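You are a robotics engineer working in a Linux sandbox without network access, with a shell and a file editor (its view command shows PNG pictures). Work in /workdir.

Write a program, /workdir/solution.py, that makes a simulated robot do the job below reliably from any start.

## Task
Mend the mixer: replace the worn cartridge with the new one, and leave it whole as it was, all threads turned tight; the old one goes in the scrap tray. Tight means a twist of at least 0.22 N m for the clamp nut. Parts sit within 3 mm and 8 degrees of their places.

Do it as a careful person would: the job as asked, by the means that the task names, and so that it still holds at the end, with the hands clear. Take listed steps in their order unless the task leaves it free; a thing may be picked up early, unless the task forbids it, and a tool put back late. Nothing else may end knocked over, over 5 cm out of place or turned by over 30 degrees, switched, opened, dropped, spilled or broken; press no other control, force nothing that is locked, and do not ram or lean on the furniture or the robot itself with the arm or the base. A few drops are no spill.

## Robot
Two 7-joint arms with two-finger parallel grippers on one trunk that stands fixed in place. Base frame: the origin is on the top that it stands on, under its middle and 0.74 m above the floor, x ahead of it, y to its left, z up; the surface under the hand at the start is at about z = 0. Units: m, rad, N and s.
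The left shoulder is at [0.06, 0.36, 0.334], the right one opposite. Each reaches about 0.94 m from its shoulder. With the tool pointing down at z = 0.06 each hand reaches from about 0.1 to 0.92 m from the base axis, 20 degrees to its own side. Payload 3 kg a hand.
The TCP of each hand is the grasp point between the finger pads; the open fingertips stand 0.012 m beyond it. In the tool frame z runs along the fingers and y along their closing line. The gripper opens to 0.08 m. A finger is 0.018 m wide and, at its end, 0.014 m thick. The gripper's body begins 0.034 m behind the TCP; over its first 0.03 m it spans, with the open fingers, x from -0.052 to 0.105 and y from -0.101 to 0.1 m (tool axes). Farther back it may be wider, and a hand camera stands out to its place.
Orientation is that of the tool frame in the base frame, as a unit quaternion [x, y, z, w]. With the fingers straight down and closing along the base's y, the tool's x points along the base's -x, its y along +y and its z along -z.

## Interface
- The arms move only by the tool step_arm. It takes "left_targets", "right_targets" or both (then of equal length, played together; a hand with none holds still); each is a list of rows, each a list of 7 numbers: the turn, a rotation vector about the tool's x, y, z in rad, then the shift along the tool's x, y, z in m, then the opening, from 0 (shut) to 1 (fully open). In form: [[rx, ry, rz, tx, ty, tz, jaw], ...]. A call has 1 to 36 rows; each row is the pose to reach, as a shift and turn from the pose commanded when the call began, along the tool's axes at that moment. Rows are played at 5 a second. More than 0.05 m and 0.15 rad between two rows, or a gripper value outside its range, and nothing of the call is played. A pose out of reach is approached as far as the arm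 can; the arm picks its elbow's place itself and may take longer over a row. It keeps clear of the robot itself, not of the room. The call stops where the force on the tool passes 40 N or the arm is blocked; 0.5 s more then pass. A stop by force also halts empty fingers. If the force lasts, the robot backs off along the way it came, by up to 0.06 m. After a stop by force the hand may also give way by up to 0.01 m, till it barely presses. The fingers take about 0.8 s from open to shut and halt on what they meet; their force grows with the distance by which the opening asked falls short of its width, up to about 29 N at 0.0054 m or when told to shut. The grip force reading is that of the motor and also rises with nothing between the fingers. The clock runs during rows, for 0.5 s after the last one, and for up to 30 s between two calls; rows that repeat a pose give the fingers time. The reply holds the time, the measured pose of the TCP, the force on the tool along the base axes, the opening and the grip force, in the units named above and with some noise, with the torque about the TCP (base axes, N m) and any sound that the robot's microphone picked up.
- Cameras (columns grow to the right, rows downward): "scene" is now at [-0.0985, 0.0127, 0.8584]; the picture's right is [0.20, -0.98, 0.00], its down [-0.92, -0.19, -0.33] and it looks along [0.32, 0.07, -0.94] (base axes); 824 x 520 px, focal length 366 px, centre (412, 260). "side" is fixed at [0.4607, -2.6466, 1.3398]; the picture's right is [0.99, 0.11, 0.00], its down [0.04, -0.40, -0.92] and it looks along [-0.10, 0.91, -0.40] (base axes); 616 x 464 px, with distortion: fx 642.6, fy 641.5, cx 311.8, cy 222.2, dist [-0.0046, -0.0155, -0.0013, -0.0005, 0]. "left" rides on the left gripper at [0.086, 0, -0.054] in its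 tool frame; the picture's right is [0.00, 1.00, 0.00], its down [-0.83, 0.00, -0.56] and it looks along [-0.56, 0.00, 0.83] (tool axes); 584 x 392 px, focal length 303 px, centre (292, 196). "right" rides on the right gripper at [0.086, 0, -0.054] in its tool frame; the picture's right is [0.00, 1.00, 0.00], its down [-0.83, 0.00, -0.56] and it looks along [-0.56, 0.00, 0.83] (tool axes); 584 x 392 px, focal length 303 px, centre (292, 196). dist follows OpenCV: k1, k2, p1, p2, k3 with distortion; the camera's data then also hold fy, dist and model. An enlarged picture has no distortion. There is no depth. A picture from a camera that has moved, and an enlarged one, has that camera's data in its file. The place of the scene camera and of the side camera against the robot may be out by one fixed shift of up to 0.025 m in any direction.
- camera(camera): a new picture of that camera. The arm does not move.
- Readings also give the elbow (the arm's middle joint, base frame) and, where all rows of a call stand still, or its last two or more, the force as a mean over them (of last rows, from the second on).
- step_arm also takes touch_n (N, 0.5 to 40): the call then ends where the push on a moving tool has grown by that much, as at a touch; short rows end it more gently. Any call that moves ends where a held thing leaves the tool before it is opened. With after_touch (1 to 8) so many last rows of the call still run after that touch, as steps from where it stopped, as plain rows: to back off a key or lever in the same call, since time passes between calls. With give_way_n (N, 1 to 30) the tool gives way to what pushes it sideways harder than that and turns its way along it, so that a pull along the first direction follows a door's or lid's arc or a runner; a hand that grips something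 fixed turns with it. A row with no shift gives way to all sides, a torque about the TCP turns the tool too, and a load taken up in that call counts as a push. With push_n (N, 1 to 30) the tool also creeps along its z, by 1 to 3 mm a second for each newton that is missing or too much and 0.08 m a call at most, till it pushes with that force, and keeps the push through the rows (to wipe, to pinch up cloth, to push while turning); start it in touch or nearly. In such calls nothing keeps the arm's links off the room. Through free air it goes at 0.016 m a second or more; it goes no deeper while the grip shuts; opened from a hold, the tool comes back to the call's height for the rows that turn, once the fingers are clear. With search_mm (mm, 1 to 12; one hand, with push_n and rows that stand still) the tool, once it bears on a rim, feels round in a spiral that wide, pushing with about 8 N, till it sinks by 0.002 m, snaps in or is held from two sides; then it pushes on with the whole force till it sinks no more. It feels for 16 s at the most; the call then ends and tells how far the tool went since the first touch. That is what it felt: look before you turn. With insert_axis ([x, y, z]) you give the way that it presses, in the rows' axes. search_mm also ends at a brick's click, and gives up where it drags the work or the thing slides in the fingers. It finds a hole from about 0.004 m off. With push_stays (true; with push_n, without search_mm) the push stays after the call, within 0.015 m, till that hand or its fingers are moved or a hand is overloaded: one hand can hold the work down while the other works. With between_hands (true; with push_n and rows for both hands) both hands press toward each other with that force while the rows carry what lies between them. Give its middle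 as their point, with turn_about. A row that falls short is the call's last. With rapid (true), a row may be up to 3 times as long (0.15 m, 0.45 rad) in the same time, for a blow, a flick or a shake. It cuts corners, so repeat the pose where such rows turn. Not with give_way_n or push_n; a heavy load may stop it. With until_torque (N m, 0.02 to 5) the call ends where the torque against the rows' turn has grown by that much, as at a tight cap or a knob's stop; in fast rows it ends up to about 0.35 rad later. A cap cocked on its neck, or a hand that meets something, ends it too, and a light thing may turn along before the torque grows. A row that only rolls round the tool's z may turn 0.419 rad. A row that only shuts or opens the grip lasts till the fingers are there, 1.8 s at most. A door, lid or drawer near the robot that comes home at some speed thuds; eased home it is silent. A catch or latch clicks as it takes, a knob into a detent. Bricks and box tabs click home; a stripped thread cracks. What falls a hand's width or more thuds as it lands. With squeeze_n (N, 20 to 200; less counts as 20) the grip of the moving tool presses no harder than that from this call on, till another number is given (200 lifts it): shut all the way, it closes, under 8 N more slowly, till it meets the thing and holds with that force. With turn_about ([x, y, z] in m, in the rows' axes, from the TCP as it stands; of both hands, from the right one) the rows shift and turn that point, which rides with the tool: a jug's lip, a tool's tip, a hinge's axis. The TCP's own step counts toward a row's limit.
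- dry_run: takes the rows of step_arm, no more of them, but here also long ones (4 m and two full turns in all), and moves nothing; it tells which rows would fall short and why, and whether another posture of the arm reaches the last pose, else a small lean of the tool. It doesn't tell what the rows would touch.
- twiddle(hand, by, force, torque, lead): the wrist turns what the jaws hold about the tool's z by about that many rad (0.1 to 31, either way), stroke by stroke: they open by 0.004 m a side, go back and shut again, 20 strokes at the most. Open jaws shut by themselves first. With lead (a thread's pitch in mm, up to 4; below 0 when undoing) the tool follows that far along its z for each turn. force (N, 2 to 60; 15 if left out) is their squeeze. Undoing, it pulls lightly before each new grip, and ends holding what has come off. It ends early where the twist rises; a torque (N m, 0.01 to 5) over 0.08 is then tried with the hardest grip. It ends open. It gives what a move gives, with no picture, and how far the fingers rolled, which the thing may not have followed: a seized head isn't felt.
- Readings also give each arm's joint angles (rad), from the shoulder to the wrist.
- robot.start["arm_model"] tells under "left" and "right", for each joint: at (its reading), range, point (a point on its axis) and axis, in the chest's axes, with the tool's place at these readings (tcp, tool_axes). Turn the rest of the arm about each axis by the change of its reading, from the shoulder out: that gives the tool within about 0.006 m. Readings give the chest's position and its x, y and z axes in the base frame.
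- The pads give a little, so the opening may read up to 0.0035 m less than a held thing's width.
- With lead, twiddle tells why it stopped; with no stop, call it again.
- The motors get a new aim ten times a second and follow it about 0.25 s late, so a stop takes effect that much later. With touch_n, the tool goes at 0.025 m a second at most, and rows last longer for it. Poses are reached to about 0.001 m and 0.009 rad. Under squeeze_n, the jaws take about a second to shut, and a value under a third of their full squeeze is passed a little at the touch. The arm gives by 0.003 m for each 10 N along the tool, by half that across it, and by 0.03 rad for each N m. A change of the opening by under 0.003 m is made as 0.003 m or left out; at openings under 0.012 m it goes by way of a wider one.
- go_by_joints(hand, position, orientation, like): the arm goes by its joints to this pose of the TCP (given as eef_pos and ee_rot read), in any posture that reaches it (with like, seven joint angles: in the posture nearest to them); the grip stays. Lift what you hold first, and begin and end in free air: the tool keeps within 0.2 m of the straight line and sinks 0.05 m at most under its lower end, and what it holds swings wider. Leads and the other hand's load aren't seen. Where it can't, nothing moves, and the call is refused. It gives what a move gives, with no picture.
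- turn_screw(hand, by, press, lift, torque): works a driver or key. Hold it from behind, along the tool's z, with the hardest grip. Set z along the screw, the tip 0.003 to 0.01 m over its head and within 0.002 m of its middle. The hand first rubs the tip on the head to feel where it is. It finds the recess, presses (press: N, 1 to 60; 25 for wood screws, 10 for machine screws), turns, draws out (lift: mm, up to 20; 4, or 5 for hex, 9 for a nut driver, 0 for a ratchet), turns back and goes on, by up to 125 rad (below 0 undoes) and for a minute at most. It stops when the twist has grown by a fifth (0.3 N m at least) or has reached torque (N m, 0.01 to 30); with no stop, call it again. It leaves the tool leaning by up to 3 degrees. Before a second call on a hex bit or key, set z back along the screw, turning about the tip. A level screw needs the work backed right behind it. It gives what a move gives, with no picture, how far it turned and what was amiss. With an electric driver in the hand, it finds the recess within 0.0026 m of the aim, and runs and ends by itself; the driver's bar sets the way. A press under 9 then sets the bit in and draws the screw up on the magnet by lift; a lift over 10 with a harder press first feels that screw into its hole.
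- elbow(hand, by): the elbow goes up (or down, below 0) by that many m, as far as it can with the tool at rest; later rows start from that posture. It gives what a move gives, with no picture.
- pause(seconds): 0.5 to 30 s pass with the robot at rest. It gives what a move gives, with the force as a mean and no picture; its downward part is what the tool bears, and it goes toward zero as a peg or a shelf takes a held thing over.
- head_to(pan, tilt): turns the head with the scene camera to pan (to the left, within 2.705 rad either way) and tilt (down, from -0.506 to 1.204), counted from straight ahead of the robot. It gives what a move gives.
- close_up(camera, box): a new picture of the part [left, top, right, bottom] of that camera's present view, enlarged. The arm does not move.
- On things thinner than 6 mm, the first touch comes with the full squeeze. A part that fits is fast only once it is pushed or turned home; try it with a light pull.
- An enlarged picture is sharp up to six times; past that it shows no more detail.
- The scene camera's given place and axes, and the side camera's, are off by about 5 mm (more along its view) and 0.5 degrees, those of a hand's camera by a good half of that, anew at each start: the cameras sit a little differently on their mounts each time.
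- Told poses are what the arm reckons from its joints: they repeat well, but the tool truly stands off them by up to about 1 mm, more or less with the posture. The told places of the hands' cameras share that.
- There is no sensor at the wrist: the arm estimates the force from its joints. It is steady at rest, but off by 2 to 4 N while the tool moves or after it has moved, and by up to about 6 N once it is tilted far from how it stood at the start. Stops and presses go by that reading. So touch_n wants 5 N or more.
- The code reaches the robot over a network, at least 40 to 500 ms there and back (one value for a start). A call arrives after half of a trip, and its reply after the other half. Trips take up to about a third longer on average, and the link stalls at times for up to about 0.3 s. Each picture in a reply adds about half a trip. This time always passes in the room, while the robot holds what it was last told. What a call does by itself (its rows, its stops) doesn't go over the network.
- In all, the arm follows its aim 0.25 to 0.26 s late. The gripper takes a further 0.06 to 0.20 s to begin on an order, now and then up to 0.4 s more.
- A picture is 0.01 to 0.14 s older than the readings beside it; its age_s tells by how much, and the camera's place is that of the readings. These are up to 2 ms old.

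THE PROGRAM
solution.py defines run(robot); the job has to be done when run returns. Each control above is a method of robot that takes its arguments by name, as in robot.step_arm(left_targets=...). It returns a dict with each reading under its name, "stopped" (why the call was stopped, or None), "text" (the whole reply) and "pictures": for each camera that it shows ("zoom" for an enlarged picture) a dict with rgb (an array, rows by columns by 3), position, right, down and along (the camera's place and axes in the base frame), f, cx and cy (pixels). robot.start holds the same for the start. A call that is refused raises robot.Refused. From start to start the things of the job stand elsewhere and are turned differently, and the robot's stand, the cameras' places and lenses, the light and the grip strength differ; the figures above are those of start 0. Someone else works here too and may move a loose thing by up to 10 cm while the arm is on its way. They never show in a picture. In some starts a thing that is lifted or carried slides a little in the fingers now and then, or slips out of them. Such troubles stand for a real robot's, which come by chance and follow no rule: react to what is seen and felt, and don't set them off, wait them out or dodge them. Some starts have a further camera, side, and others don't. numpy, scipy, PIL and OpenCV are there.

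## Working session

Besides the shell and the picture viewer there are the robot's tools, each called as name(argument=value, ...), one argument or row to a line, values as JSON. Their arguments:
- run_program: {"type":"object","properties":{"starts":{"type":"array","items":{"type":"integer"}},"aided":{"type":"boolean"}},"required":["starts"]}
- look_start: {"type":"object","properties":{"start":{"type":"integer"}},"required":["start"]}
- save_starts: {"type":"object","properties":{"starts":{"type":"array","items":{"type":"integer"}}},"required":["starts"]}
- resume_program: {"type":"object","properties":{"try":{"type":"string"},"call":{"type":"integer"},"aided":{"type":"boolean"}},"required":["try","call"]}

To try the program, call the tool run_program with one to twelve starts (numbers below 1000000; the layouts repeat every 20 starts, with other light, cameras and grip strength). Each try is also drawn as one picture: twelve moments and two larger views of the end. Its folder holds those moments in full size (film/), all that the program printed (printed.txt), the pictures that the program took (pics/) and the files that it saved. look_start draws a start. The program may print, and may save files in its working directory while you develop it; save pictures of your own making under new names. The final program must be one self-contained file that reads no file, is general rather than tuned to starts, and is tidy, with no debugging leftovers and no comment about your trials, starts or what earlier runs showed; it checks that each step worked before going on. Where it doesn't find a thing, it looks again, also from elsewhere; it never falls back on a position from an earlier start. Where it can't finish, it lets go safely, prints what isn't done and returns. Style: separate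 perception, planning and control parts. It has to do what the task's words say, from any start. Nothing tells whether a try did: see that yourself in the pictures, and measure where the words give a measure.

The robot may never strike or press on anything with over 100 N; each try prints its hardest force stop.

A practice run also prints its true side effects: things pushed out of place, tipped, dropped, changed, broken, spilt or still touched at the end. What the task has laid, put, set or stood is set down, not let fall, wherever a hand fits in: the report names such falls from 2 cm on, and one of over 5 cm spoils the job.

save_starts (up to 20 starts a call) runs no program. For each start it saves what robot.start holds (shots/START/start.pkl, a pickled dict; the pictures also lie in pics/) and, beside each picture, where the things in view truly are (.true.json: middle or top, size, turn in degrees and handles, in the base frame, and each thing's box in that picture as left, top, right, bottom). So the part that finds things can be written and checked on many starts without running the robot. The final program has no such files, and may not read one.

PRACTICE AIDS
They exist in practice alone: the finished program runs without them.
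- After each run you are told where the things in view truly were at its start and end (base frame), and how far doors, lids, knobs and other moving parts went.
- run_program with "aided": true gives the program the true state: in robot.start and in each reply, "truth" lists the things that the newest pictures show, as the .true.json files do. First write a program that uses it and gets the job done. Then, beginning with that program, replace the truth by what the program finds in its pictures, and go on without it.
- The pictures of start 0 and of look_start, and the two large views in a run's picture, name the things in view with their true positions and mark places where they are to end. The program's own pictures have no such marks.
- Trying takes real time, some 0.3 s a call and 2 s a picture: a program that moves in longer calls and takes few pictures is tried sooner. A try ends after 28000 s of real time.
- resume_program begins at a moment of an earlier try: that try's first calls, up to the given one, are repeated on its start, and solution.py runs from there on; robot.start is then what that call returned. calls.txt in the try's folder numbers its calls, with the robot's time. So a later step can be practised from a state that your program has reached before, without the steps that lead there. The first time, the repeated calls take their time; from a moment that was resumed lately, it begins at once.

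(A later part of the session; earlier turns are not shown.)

```bash
cd /workdir; cat src/70_job.py; cat src/50_control.py
```

```text
# =============================================================================
# The job
# =============================================================================

NUT_PITCH = 1.5            # mm
THREAD = 0.004             # how far above its seat the nut rests when it is off its thread
NUT_TORQUE = 0.4           # N m, what the nut is tightened with
TIGHT = 0.3                # N m, with a margin over the 0.22 that count as tight
STROKE = 2.4               # the angle of one stroke on the nut
THREAD_STROKES = 9         # so many run it over the whole thread
PUSH_FITS = ("sleeve", "lever")
TRIES = 10


class Job(Worker):
    """The steps of mending the mixer."""

    def steps(self):
        """(what is to be done, how) in order."""
        yield "find the mixer, the tray and the new cartridge", self.get_bearings
        for name in reversed(STACK):
            yield f"take off the {PARTS[name].title}", partial(self.set_aside, name)
        yield "put the worn cartridge in the scrap tray", self.scrap
        for name in ("new", *STACK):
            yield f"fit the {PARTS[name].title}", partial(self.fit, name)
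        yield "see that the worn cartridge is in the tray, and clear the hands", self.finish

    def persist(self, step):
        """Do a step; after a trouble, free the hand and take the step up from where things stand."""
        for attempt in range(1, TRIES + 1):
            try:
                if attempt > 1:
                    self.recover()
                return step()
            except Trouble as trouble:
                if attempt == TRIES:
                    raise
                print(f"trying again: {trouble}")

    def get_bearings(self):
        world, scene = self.world, self.cameras["scene"]
        for side in self.arms:
            self.rest(side)
        scene.mount = None
        view = scene.view()
        seen = find_mixer(view)
        if seen is None:
            raise Trouble("the mixer is not to be seen")
        world.mixer = Pose.level(seen.origin * [1, 1, 0], seen.heading)
        world.fitted = ["old", *STACK]
        world.leaflet = find_leaflet(view, world.sights("leaflet"))
        self.calibrate(working_side(world))
        scene.mount = Pose((world.mixer.origin - seen.origin) @ view.told.axes, np.eye(3))
        self.survey()
        view = scene.view(world.mixer.origin, 0.6)
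        new = best_of(find_anywhere(view, world, "new", world.sights("new")), MAYBE)
        if new is None:
            self.locate("new")
        else:
            world.loose["new"] = new
            self.doubt("new", new.outer(PARTS["new"].shape.middle))

    # --- taking apart --------------------------------------------------------

    def reach_round(self, name, rise=0.0):
        """Bring the working hand's open fingers round a part on the mixer."""
        side = working_side(self.world)
        move = self.go(plan_removals(self.world, side, name, self.arms[side].tool))
        self.arm.close_in(move.tool.shifted(rise * UP))

    def take_off(self, name):
        """Take the topmost part off the mixer."""
        if name == "nut":
            self.reach_round(name, THREAD)
            self.unscrew()
        else:
            self.reach_round(name)
            self.grip(name, self.world.seat(name))
        self.world.fitted.remove(name)
        self.lift_clear()

    def turn_nut(self, angle, torque):
        """One stroke of the hand that is round the nut. Gives the twist that ended it, if any.
        Short strokes about the wrist's middle change the arm's posture least."""
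        arm, part = self.arm, PARTS["nut"]
        arm.set_opening(part.width + 0.012)
        if arm.is_numb:
            self.unwind(arm)
            self.reach_round("nut", THREAD)
        place = self.world.seat("nut").origin + (THREAD + part.grip) * UP
        start = Pose(place, tool_axes(bearing(place - SHOULDERS[arm.side]) + angle / 2))
        stances = stances_along([arm.stance, stance_of(arm.side, start)])
        arm.travel([arm.tool] + [tool_at(arm.side, stance) for stance in stances])
        arm.close_in(start, steps=0)
        return arm.twiddle(angle, NUT_PITCH, torque)

    def unscrew(self):
        """Undo the nut until it follows a light pull."""
        arm, part = self.arm, PARTS["nut"]
        for strokes in (THREAD_STROKES, 3, 3, 3):
            for _ in range(strokes):
                self.turn_nut(-STROKE, 2 * NUT_TORQUE)
                if arm.opening < part.width + 0.003:   # a stroke ends shut on a nut that is off
                    break
            self.close_on("nut")
            if self.comes_free(14.0):
                return self.note_held("nut", Pose.level(arm.tool.origin - part.grip * UP))
        raise Trouble("the clamp nut does not come off its thread")

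    def note_if_threaded(self):
        """A nut that has dropped back on its thread may have caught in it."""
        world = self.world
        self.locate("nut")
        nut, resting = world.loose["nut"], world.seat("nut").shifted(THREAD / 2 * UP)
        if np.linalg.norm(nut.origin - resting.origin) < THREAD and nut.tilt < 0.1:
            self.note_fitted("nut")

    def is_set_aside(self, name):
        """Whether a part is off the mixer and out of the tray."""
        self.locate(name)
        middle = self.world.loose[name].outer(PARTS[name].shape.middle)
        return self.world.floor(middle) == 0.0 and middle[2] < 0.05

    def set_aside(self, name):
        takers = [working_side(self.world)]
        if name == "nut" and name not in self.world.fitted:
            self.note_if_threaded()
        if name in self.world.fitted:
            self.take_off(name)
            self.put_on_bench(takers)
        if not self.is_set_aside(name):
            self.pick_up(name, takers)
            self.put_on_bench(takers)
            if not self.is_set_aside(name):
                raise Trouble(f"the {PARTS[name].title} is not on the bench")

    def in_tray(self, name):
        self.locate(name)
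        points = self.world.tray.inner(self.world.loose[name].outer(PARTS[name].shape.points))
        return (np.abs(points[:, :2]).max(0) < TRAY.high[:2]).all() and points[:, 2].min() < 0.012

    def scrap(self):
        """Stand the worn cartridge in the tray, by way of the bench if no hand reaches both."""
        for _ in range(5):
            self.survey()
            if self.world.tray is None:
                raise Trouble("the scrap tray is not to be seen")
            takers = tray_takers(self.world)
            if "old" in self.world.fitted:
                self.take_off("old")
            else:
                self.pick_up("old", takers)
            if self.arm.side in takers:
                self.put_in_tray()
                if self.in_tray("old"):
                    return
            else:
                self.put_on_bench(takers)
        raise Trouble("the worn cartridge does not get into the tray")

    # --- putting together ----------------------------------------------------

    def fit(self, name):
        """Take a part, standing it up or handing it over first if need be, and fit it."""
        world, side = self.world, working_side(self.world)
        if name in world.fitted:
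            self.take_off(name)
            self.put_on_bench([side])
        for _ in range(6):
            self.pick_up(name, [side], to_fit=True)
            if self.arm.side == side and plan_fittings(world, side, name, self.held):
                self.insert(name)
                return self.check_seated(name)
            self.put_on_bench([side])
        raise Trouble(f"there is no hold on the {PARTS[name].title} with which to fit it")

    def foot_height(self):
        """How far the held part is above its seat."""
        return (self.arm.tool @ self.held).origin[2] - PARTS[self.load].seat

    def insert(self, name):
        world, arm, part = self.world, self.arm, PARTS[name]
        moves = rank_at_mixer(world, name, plan_fittings(world, arm.side, name, self.held), arm.tool)
        above = (world.summit + 0.015 - part.seat) * UP
        move = self.go((replace(move, tool=move.tool.shifted(above)) for move in moves), back=0.0)
        if arm.is_numb:
            self.unwind(arm)
            self.go([move], back=0.0)
        self.check_hold()
        seated = min((move.tool for move in plan_fittings(world, arm.side, name, self.held) or [move]),
                     key=lambda tool: np.linalg.norm(turn_between(tool.axes, arm.tool.axes)))
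        arm.sounds = ""
        self.slide_on(name, seated)
        if name in PUSH_FITS:
            self.press_home()
        self.let_go()
        if name == "nut":
            self.screw_down()

    def slide_on(self, name, seated):
        """Lower the part over the mixer until it bears on its seat, its catch or its thread."""
        arm, part = self.arm, PARTS[name]
        slack = {"nut": 0.0065, "sleeve": 0.006, "lever": 0.005}.get(name, 0.0025)
        for rise in (0.008, 0.005, 0.002):
            if arm.feel_to(seated.shifted((part.entry - part.seat + rise) * UP), 10.0, 0.004):
                break
        for _ in range(4):
            arm.feel_to(arm.tool.shifted(-(self.foot_height() + 0.004) * UP))
            if self.foot_height() > slack:
                self.check_hold()
            if self.foot_height() <= slack:
                return
            if name == "new" and self.foot_height() < 0.008:
                arm.press_and_twist(6.0, 0.16 * np.sin(np.linspace(0, 2 * np.pi, 21)))
            else:
                arm.press(9.0, search_mm=4)
        raise Trouble(f"the {part.title} does not go on")

    def press_home(self):
        for force in (15, 22, 30, 30):
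            if "snap" not in self.arm.sounds:
                self.arm.press(force)
        if "snap" not in self.arm.sounds:
            raise Trouble(f"the {PARTS[self.load].title} does not snap home")

    def screw_down(self):
        """Turn the nut, which rests on its thread, until two strokes running end tight."""
        arm, tight = self.arm, 0
        self.note_fitted("nut")
        self.reach_round("nut", THREAD)
        for _ in range(2 * THREAD_STROKES):
            tight = tight + 1 if self.turn_nut(STROKE, NUT_TORQUE) >= TIGHT else 0
            if tight == 2:
                arm.set_opening(finger_room("nut")[0])
                return arm.move_to(backed(arm.tool, HOVER), 0.015)
        raise Trouble("the clamp nut does not get tight")

    def check_seated(self, name):
        seat = self.world.seat(name)
        sighting = measure_on_mixer(self.view_of(name, seat, 0.02), name, seat, self.screens(name))
        if sighting.merit < MAYBE or not close_to(sighting.pose, seat, 0.003, 0.1):
            raise Trouble(f"the {PARTS[name].title} is not on its seat")
        self.note_fitted(name)

    def note_fitted(self, name):
        self.world.loose.pop(name, None)
        self.leads.pop(name, None)
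        if name not in self.world.fitted:
            self.world.fitted.append(name)

    def finish(self):
        world = self.world
        tray = world.tray
        self.survey()
        if np.linalg.norm(world.tray.origin - tray.origin) > 0.015:
            self.doubt("old", world.tray.origin)
        if not self.in_tray("old"):
            self.scrap()
        for side in self.arms:
            self.rest(side)


def run(robot):
    job = Job(robot)
    steps = list(job.steps())
    for index, (_, step) in enumerate(steps):
        try:
            job.persist(step)
        except Trouble as trouble:
            with suppress(Trouble):
                job.recover()
            job.give_up()
            print(f"Stopped: {trouble}. Not done:", "; ".join(what for what, _ in steps[index:]))
            return
    print("The mixer is whole again, and the worn cartridge is in the scrap tray.")
# =============================================================================
# Control: one arm's moves, grips and touches
# =============================================================================

class Arm:
    """One arm. Rows are counted from where the tool is measured to be, so that each call takes
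    out what the last one left over."""
    ROWS_A_CALL = 22

    def __init__(self, robot, side):
        self.robot, self.side = robot, side
        self.sounds = ""
        self.read(robot.start)
        self.jaw = min(1.0, self.opening / FULL_OPENING)

    def read(self, reply):
        def reading(name):
            return reply[f"{self.side}_{name}"]

        self.tool = Pose(np.array(reading("eef_pos"), float),
                         Rotation.from_quat(reading("ee_rot")).as_matrix())
        self.opening, self.joints = reading("opening"), reading("joint angles")
        self.sounds += "".join(line for line in reply["text"].splitlines() if line.startswith("heard"))

    @property
    def stance(self):
        stance = stance_of(self.side, self.tool)
        stance[3] = self.joints[6] + wrap(stance[3] - self.joints[6])
        return stance

    @property
    def is_numb(self):
        """With its upper arm near upright, as it is for near work, and turned about itself, an arm
        tells forces poorly and chatters on whatever is fixed."""
        distance = stance_of(self.side, backed(self.tool, HINGE_BACK))[0]
        return abs(self.joints[2]) > np.interp(distance, (0.4, 0.6), (0.4, 1.0))

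    def call(self, control, **arguments):
        """Use one of the robot's controls. Gives why it stopped, or an empty text."""
        try:
            reply = getattr(self.robot, control)(**arguments)
        except self.robot.Refused as refusal:
            raise Stopped(f"the {self.side} arm refused a move: {refusal}") from refusal
        self.read(reply)
        stop = reply["stopped"] or ""
        if "left the tool" in stop:
            raise Slipped(f"a part slipped out of the {self.side} hand")
        if "out of reach" in reply["text"]:
            raise Stopped(f"the {self.side} arm fell short")
        return stop

    def rows(self, poses):
        """The rows for these poses, with turns that run on past half a turn."""
        rows, last = [], np.zeros(3)
        for pose in poses:
            step = self.tool.inverse() @ pose
            short = Rotation.from_matrix(step.axes).as_rotvec()
            long = short * (1 - 2 * np.pi / max(np.linalg.norm(short), 1e-9))
            last = short if np.linalg.norm(short - last) <= np.linalg.norm(long - last) else long
            rows.append([float(value) for value in (*last, *step.origin, self.jaw)])
        return {f"{self.side}_targets": rows}

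    def can_follow(self, poses):
        picks = np.unique(np.linspace(0, len(poses) - 1, 34).round().astype(int))
        try:
            return "fall short" not in self.robot.dry_run(**self.rows([poses[i] for i in picks]))["text"]
        except self.robot.Refused:
            return False

    def follow(self, poses, touch=None):
        """Go through these poses. With touch (N) the move ends at that push; tells whether it did."""
        options = {} if touch is None else {"touch_n": touch}
        for first in range(0, len(poses), self.ROWS_A_CALL):
            stop = self.call("step_arm", **self.rows(poses[first:first + self.ROWS_A_CALL]), **options)
            if "as much as was asked" in stop:
                return True
            if stop:
                raise Stopped(f"the {self.side} hand was stopped: {stop}")
        return False

    def travel(self, poses, opening=None):
        """Go through these poses and come to rest, opening an empty hand on the way."""
        if opening is not None:
            self.jaw = opening / FULL_OPENING
        self.follow(poses + poses[-1:] * 2)

    def line_to(self, goal, stride=0.025):
        way, swing = goal.origin - self.tool.origin, turn_between(self.tool.axes, goal.axes)
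        count = int(max(np.linalg.norm(way) / stride, np.linalg.norm(swing) / 0.1)) + 1
        return [self.tool.turned(share * swing).shifted(share * way)
                for share in np.arange(1, count + 1) / count]

    def move_to(self, goal, stride=0.025):
        self.travel(self.line_to(goal, stride))

    def feel_to(self, goal, force=7.0, stride=0.002):
        """Go slowly and straight toward a pose. Tells whether something stopped the tool."""
        return self.follow(self.line_to(goal, stride), force)

    def close_in(self, goal, steps=3):
        """Come to a pose along the tool, ending in short steps that each correct the last."""
        for left in range(steps, -1, -1):
            if self.feel_to(backed(goal, 0.003 * left), 14.0, 0.005):
                raise Trouble(f"the {self.side} hand met something on its way in")

    def set_opening(self, opening, wait=0):
        self.jaw = min(1.0, opening / FULL_OPENING)
        self.follow([self.tool] * (1 + wait))

    def press(self, force, **options):
        """Push along the tool with this force, standing still otherwise."""
        self.call("step_arm", **self.rows([self.tool] * 5), push_n=force, **options)

    def press_and_twist(self, force, angles):
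        """Push along the tool while it turns about its axis through these angles."""
        turns = [self.tool.turned(angle * self.tool.axes[:, 2]) for angle in angles]
        self.call("step_arm", **self.rows(turns), push_n=force)

    def twiddle(self, angle, pitch, torque):
        """Turn what is between the fingers along its thread (pitch in mm), with up to this torque.
        Gives the twist at which it stopped, or zero if it went all the way."""
        stop = self.call("twiddle", hand=self.side, by=angle, force=30, torque=torque,
                         lead=float(np.copysign(pitch, angle)))
        self.jaw = min(1.0, self.opening / FULL_OPENING)
        slipped = re.search(r"at about ([\d.]+) N m", stop)
        return torque if "torque asked for" in stop else float(slipped[1]) if slipped else 0.0

    def straighten(self):
        """Take the plainest posture on the spot, pointing down with the wrist untwisted."""
        distance, azimuth, height = self.stance[:3]
        tool = tool_at(self.side, [np.clip(distance, 0.36, 0.6), azimuth, height, 0, 0, 0])
        self.call("go_by_joints", hand=self.side, position=[*map(float, tool.origin)],
                  orientation=[*map(float, Rotation.from_matrix(tool.axes).as_quat())],
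                  like=[-HANDEDNESS[self.side] * float(azimuth), 0.0, 0.0, 2.5, 0.0, 0.9, 0.0])

    def pause(self, seconds):
        self.call("pause", seconds=seconds)
```

```bash
cd /workdir; cat src/10_head.py src/38_find.py src/39_eyes.py
```

```text
"""Replace the worn cartridge of a basin mixer with the new one.

The mixer is taken apart from the top (lever, cover sleeve, clamp nut, pressure
ring), the worn cartridge goes into the scrap tray, and the mixer is built up
again round the new cartridge in the order of its leaflet.

Lengths are in metres and angles in radians, in the robot's base frame.
"""
import heapq
import re
from contextlib import suppress
from dataclasses import dataclass, field, replace
from functools import cached_property, lru_cache, partial

import cv2
import numpy as np
from scipy import ndimage
from scipy.optimize import least_squares
from scipy.spatial import ConvexHull
from scipy.spatial.transform import Rotation


class Trouble(Exception):
    """A step did not work."""


class Stopped(Trouble):
    """An arm met something, or fell short of where it was to go."""


class Unreachable(Trouble):
    """No arm has a way to any of the poses that would do."""


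class Slipped(Trouble):
    """The part has left the fingers."""
# How far a thing's shift and turn may be from a guess: standing level, and lying anyhow
LEVEL = np.array([0.004, 0.004, 0.0004, 0.005, 0.005, 0.15])
ANYHOW = np.array([0.004, 0.004, 0.004, 0.2, 0.2, 0.2])
CLUES = {"lever": "grey", "sleeve": "grey", "nut": "brass", "ring": "black", "old": "brass",
         "new": "blue"}


def headings(count, span=2 * np.pi):
    return np.arange(count) * span / count


def best_of(sightings, least):
    """The pose of the first sighting, if it has this merit."""
    return sightings[0].pose if sightings and sightings[0].merit >= least else None


def find_mixer(view):
    """The whole mixer anywhere on the bench. Its height is left free, for a camera that is off."""
    guesses = [Pose.level([x, y, 0], heading) for x in (0.15, 0.3, 0.45)
               for y in (-0.3, -0.15, 0.0, 0.15, 0.3) for heading in headings(24)]
    return best_of(search(view, WHOLE_MIXER, guesses, 0.08, LEVEL * [2, 2, 25, 1, 1, 1],
                          step=0.008, swing=0.13), 0.38)


def find_tray(view, others):
    guesses = [Pose.level(spot, heading) for heading in headings(12, np.pi)
               for spot in blobs(view, view.colours["red"], 0.015, 0.05, 2)]
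    return best_of(search(view, TRAY, guesses, 0.04, LEVEL, others=others, step=0.005,
                          swing=0.13), 0.25)


def find_leaflet(view, others):
    """The leaflet that leans at the back of the bench and faces the robot."""
    guesses = [Pose.level([x, y, 0], heading) for x in (0.35, 0.55) for y in (-0.2, 0.0, 0.2)
               for heading in np.linspace(-0.6, 0.6, 11)]
    return best_of(search(view, LEAFLET, guesses, 0.11, LEVEL * [2, 2, 10, 4, 4, 1], others=others,
                          step=0.014, swing=0.06), 0.4)


def attitudes(name):
    """The ways in which a part can come to rest, as (axes, count of headings that differ)."""
    upright, lying, inverted = (turn([0, angle, 0]) for angle in (0, np.pi / 2, np.pi))
    if name == "lever":
        return [(upright, 24), (turn([np.pi, 0, 0]) @ turn([0, 0.06, 0]), 24),
                (turn([0, 0.17, 0]) @ turn([np.pi / 2, 0, 0]), 24),
                (turn([0, 0.17, 0]) @ turn([-np.pi / 2, 0, 0]), 24)]
    if name in ("old", "new"):
        return [(upright, 3), (lying, 24)]
    if name == "ring":
        return [(upright, 1), (lying, 11)]
    return [(upright, 1), (inverted, 1), (lying, 24)]


def resting_poses(name, spot, floor):
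    """The poses of a part that rests on this floor with its middle over the spot."""
    part = PARTS[name]
    for axes, count in attitudes(name):
        for heading in headings(count):
            pose = Pose(np.zeros(3), turn(heading * UP) @ axes)
            middle = pose.outer(part.shape.middle)
            yield pose.shifted([spot[0] - middle[0], spot[1] - middle[1], floor - part.lowest(pose)])


def find_at(view, world, name, spot, others, reach=0.02):
    """Sightings of a part that rests near a spot in whatever way."""
    floors = {world.floor(spot + 0.02 * unit(angle)) for angle in headings(6)}
    guesses = [pose for floor in floors for pose in resting_poses(name, spot, floor)]
    return search(view, PARTS[name].shape, guesses, reach, LEVEL * [1, 1, 2, 6, 6, 1],
                  others=others, swing=0.13)


def find_on_mixer(view, world, name, others):
    """Sightings of a part that is on its seat, or caught, perched or hanging above it."""
    part, plugs_in = PARTS[name], name not in STACK
    heights = np.arange(part.seat, max(part.entry, world.summit) + 0.003, 0.004)
    angles = headings(24 if name == "lever" else 3 if plugs_in else 1)
    guesses = [world.mixer.shifted(height * UP).turned(angle * UP)
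               for height in heights for angle in angles]
    if name != "lever":
        guesses += [guess.turned(tilt * unit(angle))
                    for guess in guesses[::len(angles)][-4 if plugs_in else 1:]
                    for tilt in (0.15, 0.35, 0.55, 0.75) for angle in headings(12)]
    return search(view, part.shape, guesses, 0.0075, ANYHOW * 0.5, others=others, step=0.0025,
                  swing=0.13)


def find_leaning(view, world, name, spot, others):
    """Sightings of a part near a spot that is propped up on something."""
    part, guesses = PARTS[name], []
    for resting in list(resting_poses(name, spot, 0.0))[::2 if name == "lever" else 1]:
        for tilt in (0.3, 0.6) if name == "ring" else (0.35,):
            for angle in headings(8 if resting.tilt < 0.1 or resting.tilt > 3.1 else 4):
                pose = resting.turned(tilt * unit(resting.heading + angle),
                                      resting.outer(part.shape.middle))
                guesses.append(pose.shifted((world.floor(spot) / 2 - part.lowest(pose)) * UP))
    return search(view, part.shape, guesses, 0.016, ANYHOW, others=others, step=0.004, swing=0.13)


def find_anywhere(view, world, name, others):
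    """The best sighting of a part on the mixer, and at each place on the bench that has its colour
    and is not accounted for."""
    backdrops = (TRAY,) if CLUES[name] == "grey" else (TRAY, PLATE)
    known = [thing for thing in others + TRUNK if thing[0] not in backdrops]
    clue = view.colours[CLUES[name]] * ~cover(view, known)
    spots = blobs(view, clue, 0.015, PARTS[name].radius, 6, world.bench)
    found = [find_at(view, world, name, spot, others, 0.04 if name == "lever" else 0.025)
             for spot in spots] + [find_on_mixer(view, world, name, others)]
    return sorted((sightings[0] for sightings in found), key=lambda sighting: -sighting.merit)


def turn_to_tab(views, poses, others):
    """The turn of the new cartridge's poses in these views that brings x to its tab, and by how
    many edge points that quarter leads. The square stem tells the heading but for quarter turns."""
    def evidence(detail, angle):
        turned = [pose.turned(angle * pose.axes[:, 2]) for pose in poses]
        found = [edge_support(view, detail, pose, [*others, (PARTS["new"].shape, pose)])
                 for view, pose in zip(views, turned)]
        return sum((support - 0.25) * count for support, count in found)

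    angles = max(headings(30, np.pi / 2), key=partial(evidence, STEM_ALONE)) + headings(4)
    scores = np.array([max(evidence(TAB_ALONE, angle + slack) for slack in (-0.05, 0.0, 0.05))
                       for angle in angles])
    return angles[scores.argmax()], np.diff(np.sort(scores))[-1]
# =============================================================================
# Perception: the cameras, and what they tell about the bench
# =============================================================================

SURE, LIKELY, MAYBE = 0.37, 0.3, 0.23   # merits of a sighting
NOWHERE = Pose.level([0, 0, 0])


class Camera:
    """One camera. carrier: gives the present pose of what it is mounted on."""

    def __init__(self, robot, name, carrier=lambda: NOWHERE):
        self.robot, self.name, self.carrier = robot, name, carrier
        self.lens = View(robot.start["pictures"][name])
        self.place = carrier().inverse() @ self.lens.told
        self.mount = None

    def view(self, point=None, size=0.0):
        """A new picture, enlarged to show about this much round a point."""
        whole = self.lens.size
        half, middle = whole / 2, whole / 2
        if point is not None:
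            across, down, depth = (self.carrier() @ self.place).inner(point)
            scale = self.lens.focal / max(depth, 0.02)
            half = half * np.clip(scale * size / whole[1], 1 / 6, 1)
            middle = np.clip(self.lens.centre + scale * np.array([across, down]), half, whole - half)
        box = [int(round(edge)) for edge in (*(middle - half), *(middle + half))]
        return View(self.robot.close_up(camera=self.name, box=box)["pictures"]["zoom"], self.mount)


def fit_mount(views, world, mixer_doubt):
    """How a hand camera sits on its mount and where the mixer stands, from views of the mixer
    that go by the camera's told pose; and how well the worst of the views bears that out."""
    def mount_of(numbers):
        return Pose(numbers[:3], turn(numbers[3:6]))

    def mixer_of(numbers):
        return world.mixer.turned(numbers[8] * UP).shifted([*numbers[6:8], 0.0])

    def seeming(index, height, numbers):
        told, wobble = views[index].told, numbers[9:].reshape(-1, 3)[index]
        return (told @ mount_of(numbers).inverse() @ told.inverse()
                @ mixer_of(numbers).shifted(height * UP + wobble))

    def misses(numbers):
        pixels = [view.project(seeming(index, 0.0, numbers).outer(corners))
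                  - view.project(plates[index].outer(corners)) for index, view in enumerate(views)]
        return np.r_[numbers / doubt, np.ravel(pixels) / 4]

    doubt = np.r_[[0.003, 0.003, 0.005], [0.006] * 3, mixer_doubt, [0.0004] * 3 * len(views)]
    screens, corners = world.sights("plate", "leaflet"), np.array(SCREWS)[:, :3]
    plates = [search(view, PLATE, [world.mixer], 0.02, LEVEL * [1, 1, 10, 1, 1, 0.2],
                     others=screens)[0].pose for view in views]
    numbers = least_squares(misses, 0 * doubt, x_scale=doubt).x
    sightings = [(view, PLATE, partial(seeming, index, 0.0)) for index, view in enumerate(views)]
    numbers = fit_edges(sightings, doubt, (6, 4, 3), screens, numbers)
    top = PARTS[world.fitted[-1]] if world.fitted else None
    shape, height = (top.shape, top.seat) if top else (BODY, 0.0)
    sightings += [(view, shape, partial(seeming, index, height)) for index, view in enumerate(views)]
    numbers = fit_edges(sightings, doubt, (5, 3, 2, 1.5),
                        [thing for thing in screens if thing[0] is not shape], numbers)
    support = min(edge_support(view, PLATE, seeming(index, 0.0, numbers), screens)[0]
                  for index, view in enumerate(views))
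    return mount_of(numbers), mixer_of(numbers), support


def bench_maps(view, world):
    """Where on the bench a part can lie, and how far each place is from anything but bare bench."""
    blue = ndimage.binary_opening(top_map(view, view.colours["bench"]) > 0.5, iterations=2)
    patches, _ = ndimage.label(blue)
    sizes = np.bincount(patches.ravel())
    large = np.isin(patches, 1 + np.flatnonzero(sizes[1:] > 0.1 * sizes[1:].max()))
    hull = cv2.convexHull(cv2.findNonZero(large.astype(np.uint8)))
    bench = cv2.fillConvexPoly(np.zeros(blue.shape, np.uint8), hull, 1).astype(bool)
    behind_known = top_map(view, cover(view, world.sights("leaflet"), 4)) > 0.1
    off_trunk = distance_from(TRUNK, lattice(MAP_X, MAP_Y, [0.01])).reshape(bench.shape) > 0
    return (ndimage.binary_erosion(bench, iterations=5) & off_trunk,
            MAP_CELL * ndimage.distance_transform_edt(bench & (blue | behind_known)))


def is_bare(view, place, radius, screens):
    """Whether the bench is bare round a place, as far as it shows past these things."""
    points = place + lattice(*[np.arange(-radius, radius, 0.003)] * 2, [0.0])
    pixels = view.project(points[np.linalg.norm(points - place, axis=1) < radius])
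    pixels = pixels[view.frames(pixels) & (sample(np.float32(cover(view, screens, 8)), pixels) < 0.1)]
    return len(pixels) < 20 or np.mean(sample(view.colours["bench"], pixels) < 0.3) < 0.1


def examine(views, world, name, spot):
    """The merit of the best sighting of a part near a spot, however it lies, and its pose in each
    view. The last view is searched, and all are used to measure it."""
    shape, view, screens = PARTS[name].shape, views[-1], world.sights(name)
    if np.linalg.norm((spot - world.mixer.origin)[:2]) < 0.03:
        searches = [partial(find_on_mixer, view, world, name, screens)]
    else:
        searches = [partial(find_at, view, world, name, spot, screens),
                    partial(find_leaning, view, world, name, spot, screens)]
    best = None
    for find in searches:
        for rough in find()[:3]:
            for doubt, bonus in ((LEVEL, 1.1), (ANYHOW, 1.0)) if len(views) > 1 else ((LEVEL, 1.1),):
                poses = reconcile(views, shape, rough.pose, doubt, screens)
                merit = bonus * np.mean([rate(each, shape, pose, screens).merit
                                         for each, pose in zip(views, poses)])
                if best is None or merit > best[0]:
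                    best = merit, poses
        if best[0] > 1.25 * SURE:
            break
    return best


def find_again(view, name, pose, screens):
    """A part's pose if it still lies about as it did, else None. Where it shows right at the
    expected place, a weaker sighting will do."""
    found = search(view, PARTS[name].shape, [pose], 0.012, LEVEL * [1, 1, 2, 2, 2, 1],
                   others=screens, swing=0.13)
    unmoved = np.linalg.norm(found[0].pose.origin - pose.origin) < 0.003
    return best_of(found, LIKELY if unmoved else SURE)


def find_in_hand(view, name, tool, held, screens):
    """A held part's pose in the tool frame, or None. Most likely it has at most slid down between
    the pads; any other shift or swing has to show clearly."""
    shape, frame, expected = PARTS[name].shape, tool.axes[:, [2, 0, 1]], tool @ held
    fall = tool.axes[:, 1] * tool.axes[2, 1] - UP
    best = slide(view, shape, expected, fall, 0.014, [0.002, 0.0002, 0.0003, 0.006, 0.002, 0.002],
                 frame, screens)
    for swings in ((0.0,), np.linspace(-0.6, 0.6, 13)):
        guesses = [expected.turned(swing * tool.axes[:, 1], tool.origin) for swing in swings]
        free = search(view, shape, guesses, 0.014, [0.004, 0.002, 0.0004, 0.08, 0.006, 0.04], frame,
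                      screens, 0.002)[0]
        best = free if free.merit > best.merit + 0.1 else best
        if best.merit >= SURE:
            break
    pose = best_of([best], LIKELY)
    return None if pose is None else tool.inverse() @ pose


def measure_on_mixer(view, name, seat, screens):
    """A sighting of a part on the mixer's axis, at whatever height it has got to."""
    return slide(view, PARTS[name].shape, seat.shifted(0.012 * UP), UP, 0.016,
                 [0.0003, 0.0003, 0.002, 0.015, 0.015, 0.07], others=screens)
```

```bash
cd /workdir; cat src/45_plan.py
```

```text
# =============================================================================
# Planning: where to look from, how to take a part, and where to set it down
# =============================================================================

PITCHES = np.radians(np.arange(-36, 73, 4))
LOOK_OFFSETS = np.array([(0, 0, 0), (-0.02, 0, 0.04), (-0.04, 0, 0.09), (-0.1, 0, 0.06), (-0.2, 0, 0.12),
                         (0, 0.05, 0.03), (0, -0.05, 0.03), (0, 0.11, 0.08), (0, -0.11, 0.08)])
SPOT_GRID = lattice(np.arange(0.08, 0.6, 0.02), np.arange(-0.5, 0.5, 0.02), [0.0])


def ranked_sides(world):
    """The hands, first the one that has the mixer best within its reach."""
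    return sorted(SHOULDERS, key=lambda side: (
        not 0.36 < np.linalg.norm(world.mixer.origin - SHOULDERS[side]) < 0.66, side == "left"))


def working_side(world):
    return ranked_sides(world)[0]


def finger_room(name):
    """The openings with which to come to a part, the wider one first."""
    return [min(FULL_OPENING, PARTS[name].width + spare) for spare in (0.028, 0.012)]


def plan_looks(world, sides, target, now, unlike=(), rise=HOVER + 0.01):
    """Poses from which a hand's camera has a clear view of a point. now: the hands' poses.
    unlike: poses whose direction of view is not to be repeated."""
    obstacles, offers = world.obstacles(), []
    for side in sides:
        for yaw in headings(16):
            alike = sum(ramp(abs(wrap(yaw - yaw_of(tool))), 1.4, 0.0) for tool in unlike)
            turning = 0.02 * abs(wrap(yaw - yaw_of(now[side])))
            for offset in LOOK_OFFSETS:
                tool = Pose(target + turn(yaw * UP) @ offset + rise * UP, tool_axes(yaw))
                cost = 0.3 * sides.index(side) + 2 * alike + turning + 3 * np.linalg.norm(offset)
                offers.append((cost + strain(side, tool), Move(side, tool, FULL_OPENING)))
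    patch = target + 0.02 * unit(headings(8))
    screens = [thing for thing in obstacles if thing[0] is not STRANGER
               and gaps([thing], target[None])[0] > 0.004]

    def surcharge(move):
        eye = move.tool.outer(HAND_CAMERA)
        hidden = np.any([shape.hides(pose.inner(patch), pose.inner(eye))
                         for shape, pose in screens], 0)
        return 3 * crowding_of(obstacles, move, hand_cloud) + hidden.mean()

    return cheapest_first(offers, surcharge)


def lean_of(held):
    """How far a held part's axis is turned about the closing line from a straight hold."""
    return float(np.arctan2(-held.axes[0, 2], -held.axes[2, 2]))


def layings(name, held):
    """The pitches at which a held part can be set on a floor so that it comes to rest, as
    (cost, pitch, quarter turns from upright). Gravity does what the hand cannot."""
    part, lean = PARTS[name], lean_of(held)
    pitches = np.append(PITCHES, np.clip(-lean, PITCHES[0], PITCHES[-1]))
    ups = np.stack([np.sin(pitches), 0 * pitches, -np.cos(pitches)])
    room = (hand_corners() @ ups).min(0) - (held.outer(part.shape.points) @ ups).min(0)
    tilts = np.abs(wrap(pitches + lean))
    quarters = np.rint(tilts / (np.pi / 2))
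    askew = np.abs(tilts - quarters * np.pi / 2)
    steady = (room > TOUCHING) & (askew < np.where(quarters == 0, part.topple, 0.24))
    costs = quarters * (1 + askew) + askew + 0.15 * np.abs(pitches)
    return sorted(zip(costs[steady], pitches[steady], quarters[steady]))


def straight_holds(name, pose):
    """Tool poses that hold a part along its axis."""
    return [pose @ Pose(PARTS[name].grip * UP, tool_axes(angle)) for angle in headings(36)]


def slanted_holds(name, pose):
    """Tool poses with the closing line square to a part's axis and about level, as (cost, pose)."""
    level = np.cross(UP, pose.axes[:, 2]) + 1e-3 * pose.axes[:, 1]
    for angle in bearing(level @ pose.axes) + headings(24):
        closing = pose.axes @ unit(angle)
        roll = np.arcsin(np.clip(closing[2], -1, 1))
        for pitch in PITCHES if abs(roll) < 0.3 else ():
            axes = tool_axes(bearing(closing) - np.pi / 2, pitch, roll)
            for rank, height in enumerate(PARTS[name].waists):
                for back in (0.0, 0.004, 0.008):
                    cost = 0.1 + 0.05 * rank + 10 * back + 0.1 * abs(pitch) + 0.5 * abs(roll)
                    yield cost, backed(Pose(pose.outer(height * UP), axes), back)


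def plan_fittings(world, side, name, held):
    """Poses of the hand in which the part that it holds is on its seat."""
    if held.axes[2, 2] > -0.97:
        return []
    angles = [0.0] if PARTS[name].keyed else headings(36)
    tools = [world.seat(name).turned(angle * UP) @ held.inverse() for angle in angles]
    return [Move(side, tool, finger_room(name)[0]) for tool in tools if strain(side, tool) < np.inf]


def rank_at_mixer(world, name, moves, now):
    """These moves of a hand at the mixer, the roomiest first."""
    obstacles = world.obstacles(name, "body", *world.fitted)
    offers = [(strain(move.side, move.tool) + 0.02 * abs(wrap(yaw_of(move.tool) - yaw_of(now))), move)
              for move in moves]
    return cheapest_first(offers, partial(crowding_of, obstacles))


def can_close(name, pose, tool, opening):
    """Whether the fingers get to the part's round side without meeting the rest of it."""
    part = [(PARTS[name].shape, pose)]
    return (gaps(part, tool.outer(corridor(opening)))[0] >= TOUCHING
            and gaps(part, tool.outer(cloud(fingers(PARTS[name].width + 0.005))))[0] >= TOUCHING)


def plan_removals(world, side, name, now):
    """Holds on a part that sits on its seat."""
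    seat, opening = world.seat(name), finger_room(name)[0]
    tools = [tool for tool in straight_holds(name, seat)
             if name != "lever" or abs(tool.axes[:, 0] @ seat.axes[:, 0]) > 0.98]
    return rank_at_mixer(world, name, [Move(side, tool, opening) for tool in tools], now)


def plan_grasps(world, name, takers, to_fit=False):
    """Holds on a loose part. Best are those with which one of the takers can fit it or stand it
    upright at once, then those that bring it nearer to that."""
    pose, offers = world.loose[name], []
    holds = [(0.0, tool) for tool in straight_holds(name, pose)] if pose.tilt < 0.6 else []
    for cost, tool in holds + list(slanted_holds(name, pose)):
        if tool.outer(hand_corners())[:, 2].min() < TOUCHING:
            continue
        held, straight = tool.inverse() @ pose, cost == 0.0
        strains = {side: strain(side, tool) for side in SHOULDERS}
        ways = layings(name, held) if min(strains.values()) < np.inf else []
        for side in SHOULDERS if ways else ():
            total = cost + strains[side] + ways[0][0] + (0.6 * (side != takers[0]) if side in takers
                                                         else 1.0)
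            if to_fit and straight and side in takers:
                fittings = plan_fittings(world, side, name, held) if PARTS[name].keyed else None
                total += -2.0 if fittings is None else min(
                    [0.0] + [strain(side, fitting.tool) - 2.0 for fitting in fittings])
            if straight and PARTS[name].keyed:
                total += 0.1 * abs(held.heading)
            offers += [(total + 0.15 * rank, Move(side, tool, opening))
                       for rank, opening in enumerate(finger_room(name))]
    obstacles = world.obstacles(name)

    def surcharge(move):
        closes = can_close(name, pose, move.tool, move.opening)
        return crowding_of(obstacles, move) if closes else np.inf

    return cheapest_first(offers, surcharge)


def cramp(obstacles, points):
    """How hemmed in these points are. Tall things keep a hand off from farther."""
    sway = [0.12 if pose.outer(shape.points)[:, 2].max() > 0.06 else 0.04 for shape, pose in obstacles]
    return np.sum(ramp(gaps(obstacles, points, 0.12), np.array(sway), 0.0) ** 2)


def ways_out(obstacles, points):
    """Level shifts along which these points slide freely to more room, as (cost, shift)."""
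    least, before = np.minimum(gaps(obstacles, points), 0.002) - 0.001, cramp(obstacles, points)
    for way in unit(headings(16)):
        for shift in np.outer([0.08, 0.05, 0.025], way):
            swept = np.vstack([points + share * shift for share in (0.1, 0.25, 0.5, 0.75, 1.0)])
            cost = cramp(obstacles, points + shift) - before
            if cost < -0.05 and (gaps(obstacles, swept) >= least).all():
                yield cost, shift
                break


def plan_drags(world, name):
    """Moves that set the shut fingers on top of a part, to draw it out into the open."""
    part, pose, obstacles, offers = PARTS[name], world.loose[name], world.obstacles(name), []
    points = cloud(part.shape)
    round_ = pose.outer(points[np.hypot(*points.T[:2]) < part.radius + 1e-4])
    top = round_[round_[:, 2] > round_[:, 2].max() - 0.0015]
    stances = [(0.1 * abs(pitch), tool_axes(yaw, pitch)) for yaw in headings(16)
               for pitch in (0.0, -0.25, -0.45, 0.4, 0.8, 1.1)]
    for way_cost, shift in ways_out(obstacles, pose.outer(points[::3]) + 0.002 * UP):
        for share in (0.0, 0.5, 1.0):
            touch = (1 - share) * top.mean(0) + share * top[np.argmax(top @ shift)]
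            for cost, axes in stances:
                tips = fingers(0.0).points @ axes.T
                tool = Pose(touch - tips[tips[:, 2] < tips[:, 2].min() + 0.001].mean(0), axes)
                offers += [(way_cost + cost + 0.2 * share + 0.1 * rank
                            + max(strain(side, tool), strain(side, tool.shifted(shift))),
                            Move(side, tool, 0.0, shift))
                           for rank, side in enumerate(ranked_sides(world))]

    def surcharge(move):
        cost = crowding_of(obstacles, move)
        for share in (0.5, 1.0) if cost < np.inf else ():
            cost += crowding_of(obstacles, replace(move, tool=move.tool.shifted(share * move.shift)))
        return 0.3 * cost

    return cheapest_first(offers, surcharge)


def neighbours(world, name):
    """The loose parts near enough to this one to keep a hand from it, the nearest first."""
    others = [other for other in world.loose if other != name]
    room = gaps([(PARTS[other].shape, world.loose[other]) for other in others],
                world.loose[name].outer(PARTS[name].shape.points), 0.1)
    return [other for gap, other in sorted(zip(room, others)) if gap < 0.1]


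def bench_spots(world, name, sides):
    """Roomy places on the bare bench, near the mixer and well within these hands' reach, as
    (cost, place)."""
    things = world.obstacles(name) + [(WHOLE_MIXER, world.mixer)]
    room = np.minimum(*(distance_from(things, SPOT_GRID + height * UP)
                        for height in (0.005, 0.04))) - PARTS[name].radius
    cells = np.rint((SPOT_GRID[:, :2] - [MAP_X[0], MAP_Y[0]]) / MAP_CELL).astype(int)
    bare = world.bare[cells[:, 0], cells[:, 1]] - PARTS[name].radius
    from_mixer = np.linalg.norm(SPOT_GRID - world.mixer.origin, axis=1)
    costs = (2 * from_mixer + 0.8 * ramp(room, 0.06, 0.01) ** 2 + 0.3 * ramp(bare, 0.03, 0.0)
             + 0.2 * ramp(distance_from(TRUNK, SPOT_GRID), 0.15, 0.05))
    if world.leaflet is not None:
        costs += 0.6 * ramp(world.leaflet.inner(SPOT_GRID)[:, 0], -0.02, 0.08)
    costs[(room < 0.012) | (bare < 0.0) | (from_mixer < 0.11)] = np.inf
    for side in sides:
        distance = np.linalg.norm(SPOT_GRID - SHOULDERS[side], axis=1)
        costs += 0.4 * ramp(distance, 0.37, REACH[0]) + 0.4 * ramp(distance, 0.62, REACH[1])
        costs[(distance < REACH[0] + 0.015) | (distance > REACH[1] - 0.04)] = np.inf
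    return [(costs[i], SPOT_GRID[i]) for i in np.argsort(costs)[:60] if costs[i] < np.inf]


def tray_spots(world):
    """Places on the tray's floor, the middle first, as (cost, place)."""
    shifts = lattice([-0.022, 0.0, 0.022], [-0.018, 0.0, 0.018], [TRAY_FLOOR])
    return [(8 * np.hypot(*shift[:2]), world.tray.outer(shift)) for shift in shifts]


def plan_puts(world, side, name, held, spots, now):
    """Poses of the hand in which the part that it holds touches down on one of these spots."""
    part, offers = PARTS[name], []
    ways = layings(name, held)
    for way_cost, pitch, quarters in ways[:2] + ways[3:8:2]:
        for yaw in headings(24):
            tool = Pose(np.zeros(3), tool_axes(yaw, pitch))
            pose = tool @ held
            foot = np.r_[pose.outer(part.shape.middle[2] * UP)[:2], part.lowest(pose)]
            cost = way_cost + 0.02 * abs(wrap(yaw - yaw_of(now)))
            if part.keyed and quarters == 0:
                cost += 0.05 * abs(wrap(pose.heading - world.mixer.heading))
            for spot_cost, spot in spots:
                move = Move(side, tool.shifted(spot - foot), finger_room(name)[1])
                # A part left lying is best taken again from either side, with the wrist half turned
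                crosswise = 0.3 * abs(np.cos(stance_of(side, move.tool)[3])) * (quarters > 0)
                offers.append((cost + spot_cost + crosswise + strain(side, move.tool), move))
    obstacles = world.obstacles(name)
    load = held.outer(part.shape.points)

    def surcharge(move):
        placed = move.tool.outer(load)
        placed[:, 2] = np.maximum(placed[:, 2], placed[:, 2].min() + 0.008)
        return (2 * crowding_of(obstacles, replace(move, opening=finger_room(name)[0]))
                + crowding(obstacles, placed))

    return cheapest_first(offers, surcharge)


def tray_takers(world):
    """The hands that can stand a cartridge in the tray, the working hand first."""
    held = Pose(PARTS["old"].grip * UP, tool_axes(0.0))
    return [side for side in ranked_sides(world) if next(plan_puts(
        world, side, "old", held, tray_spots(world), rest_move(side).tool), None) is not None]
```

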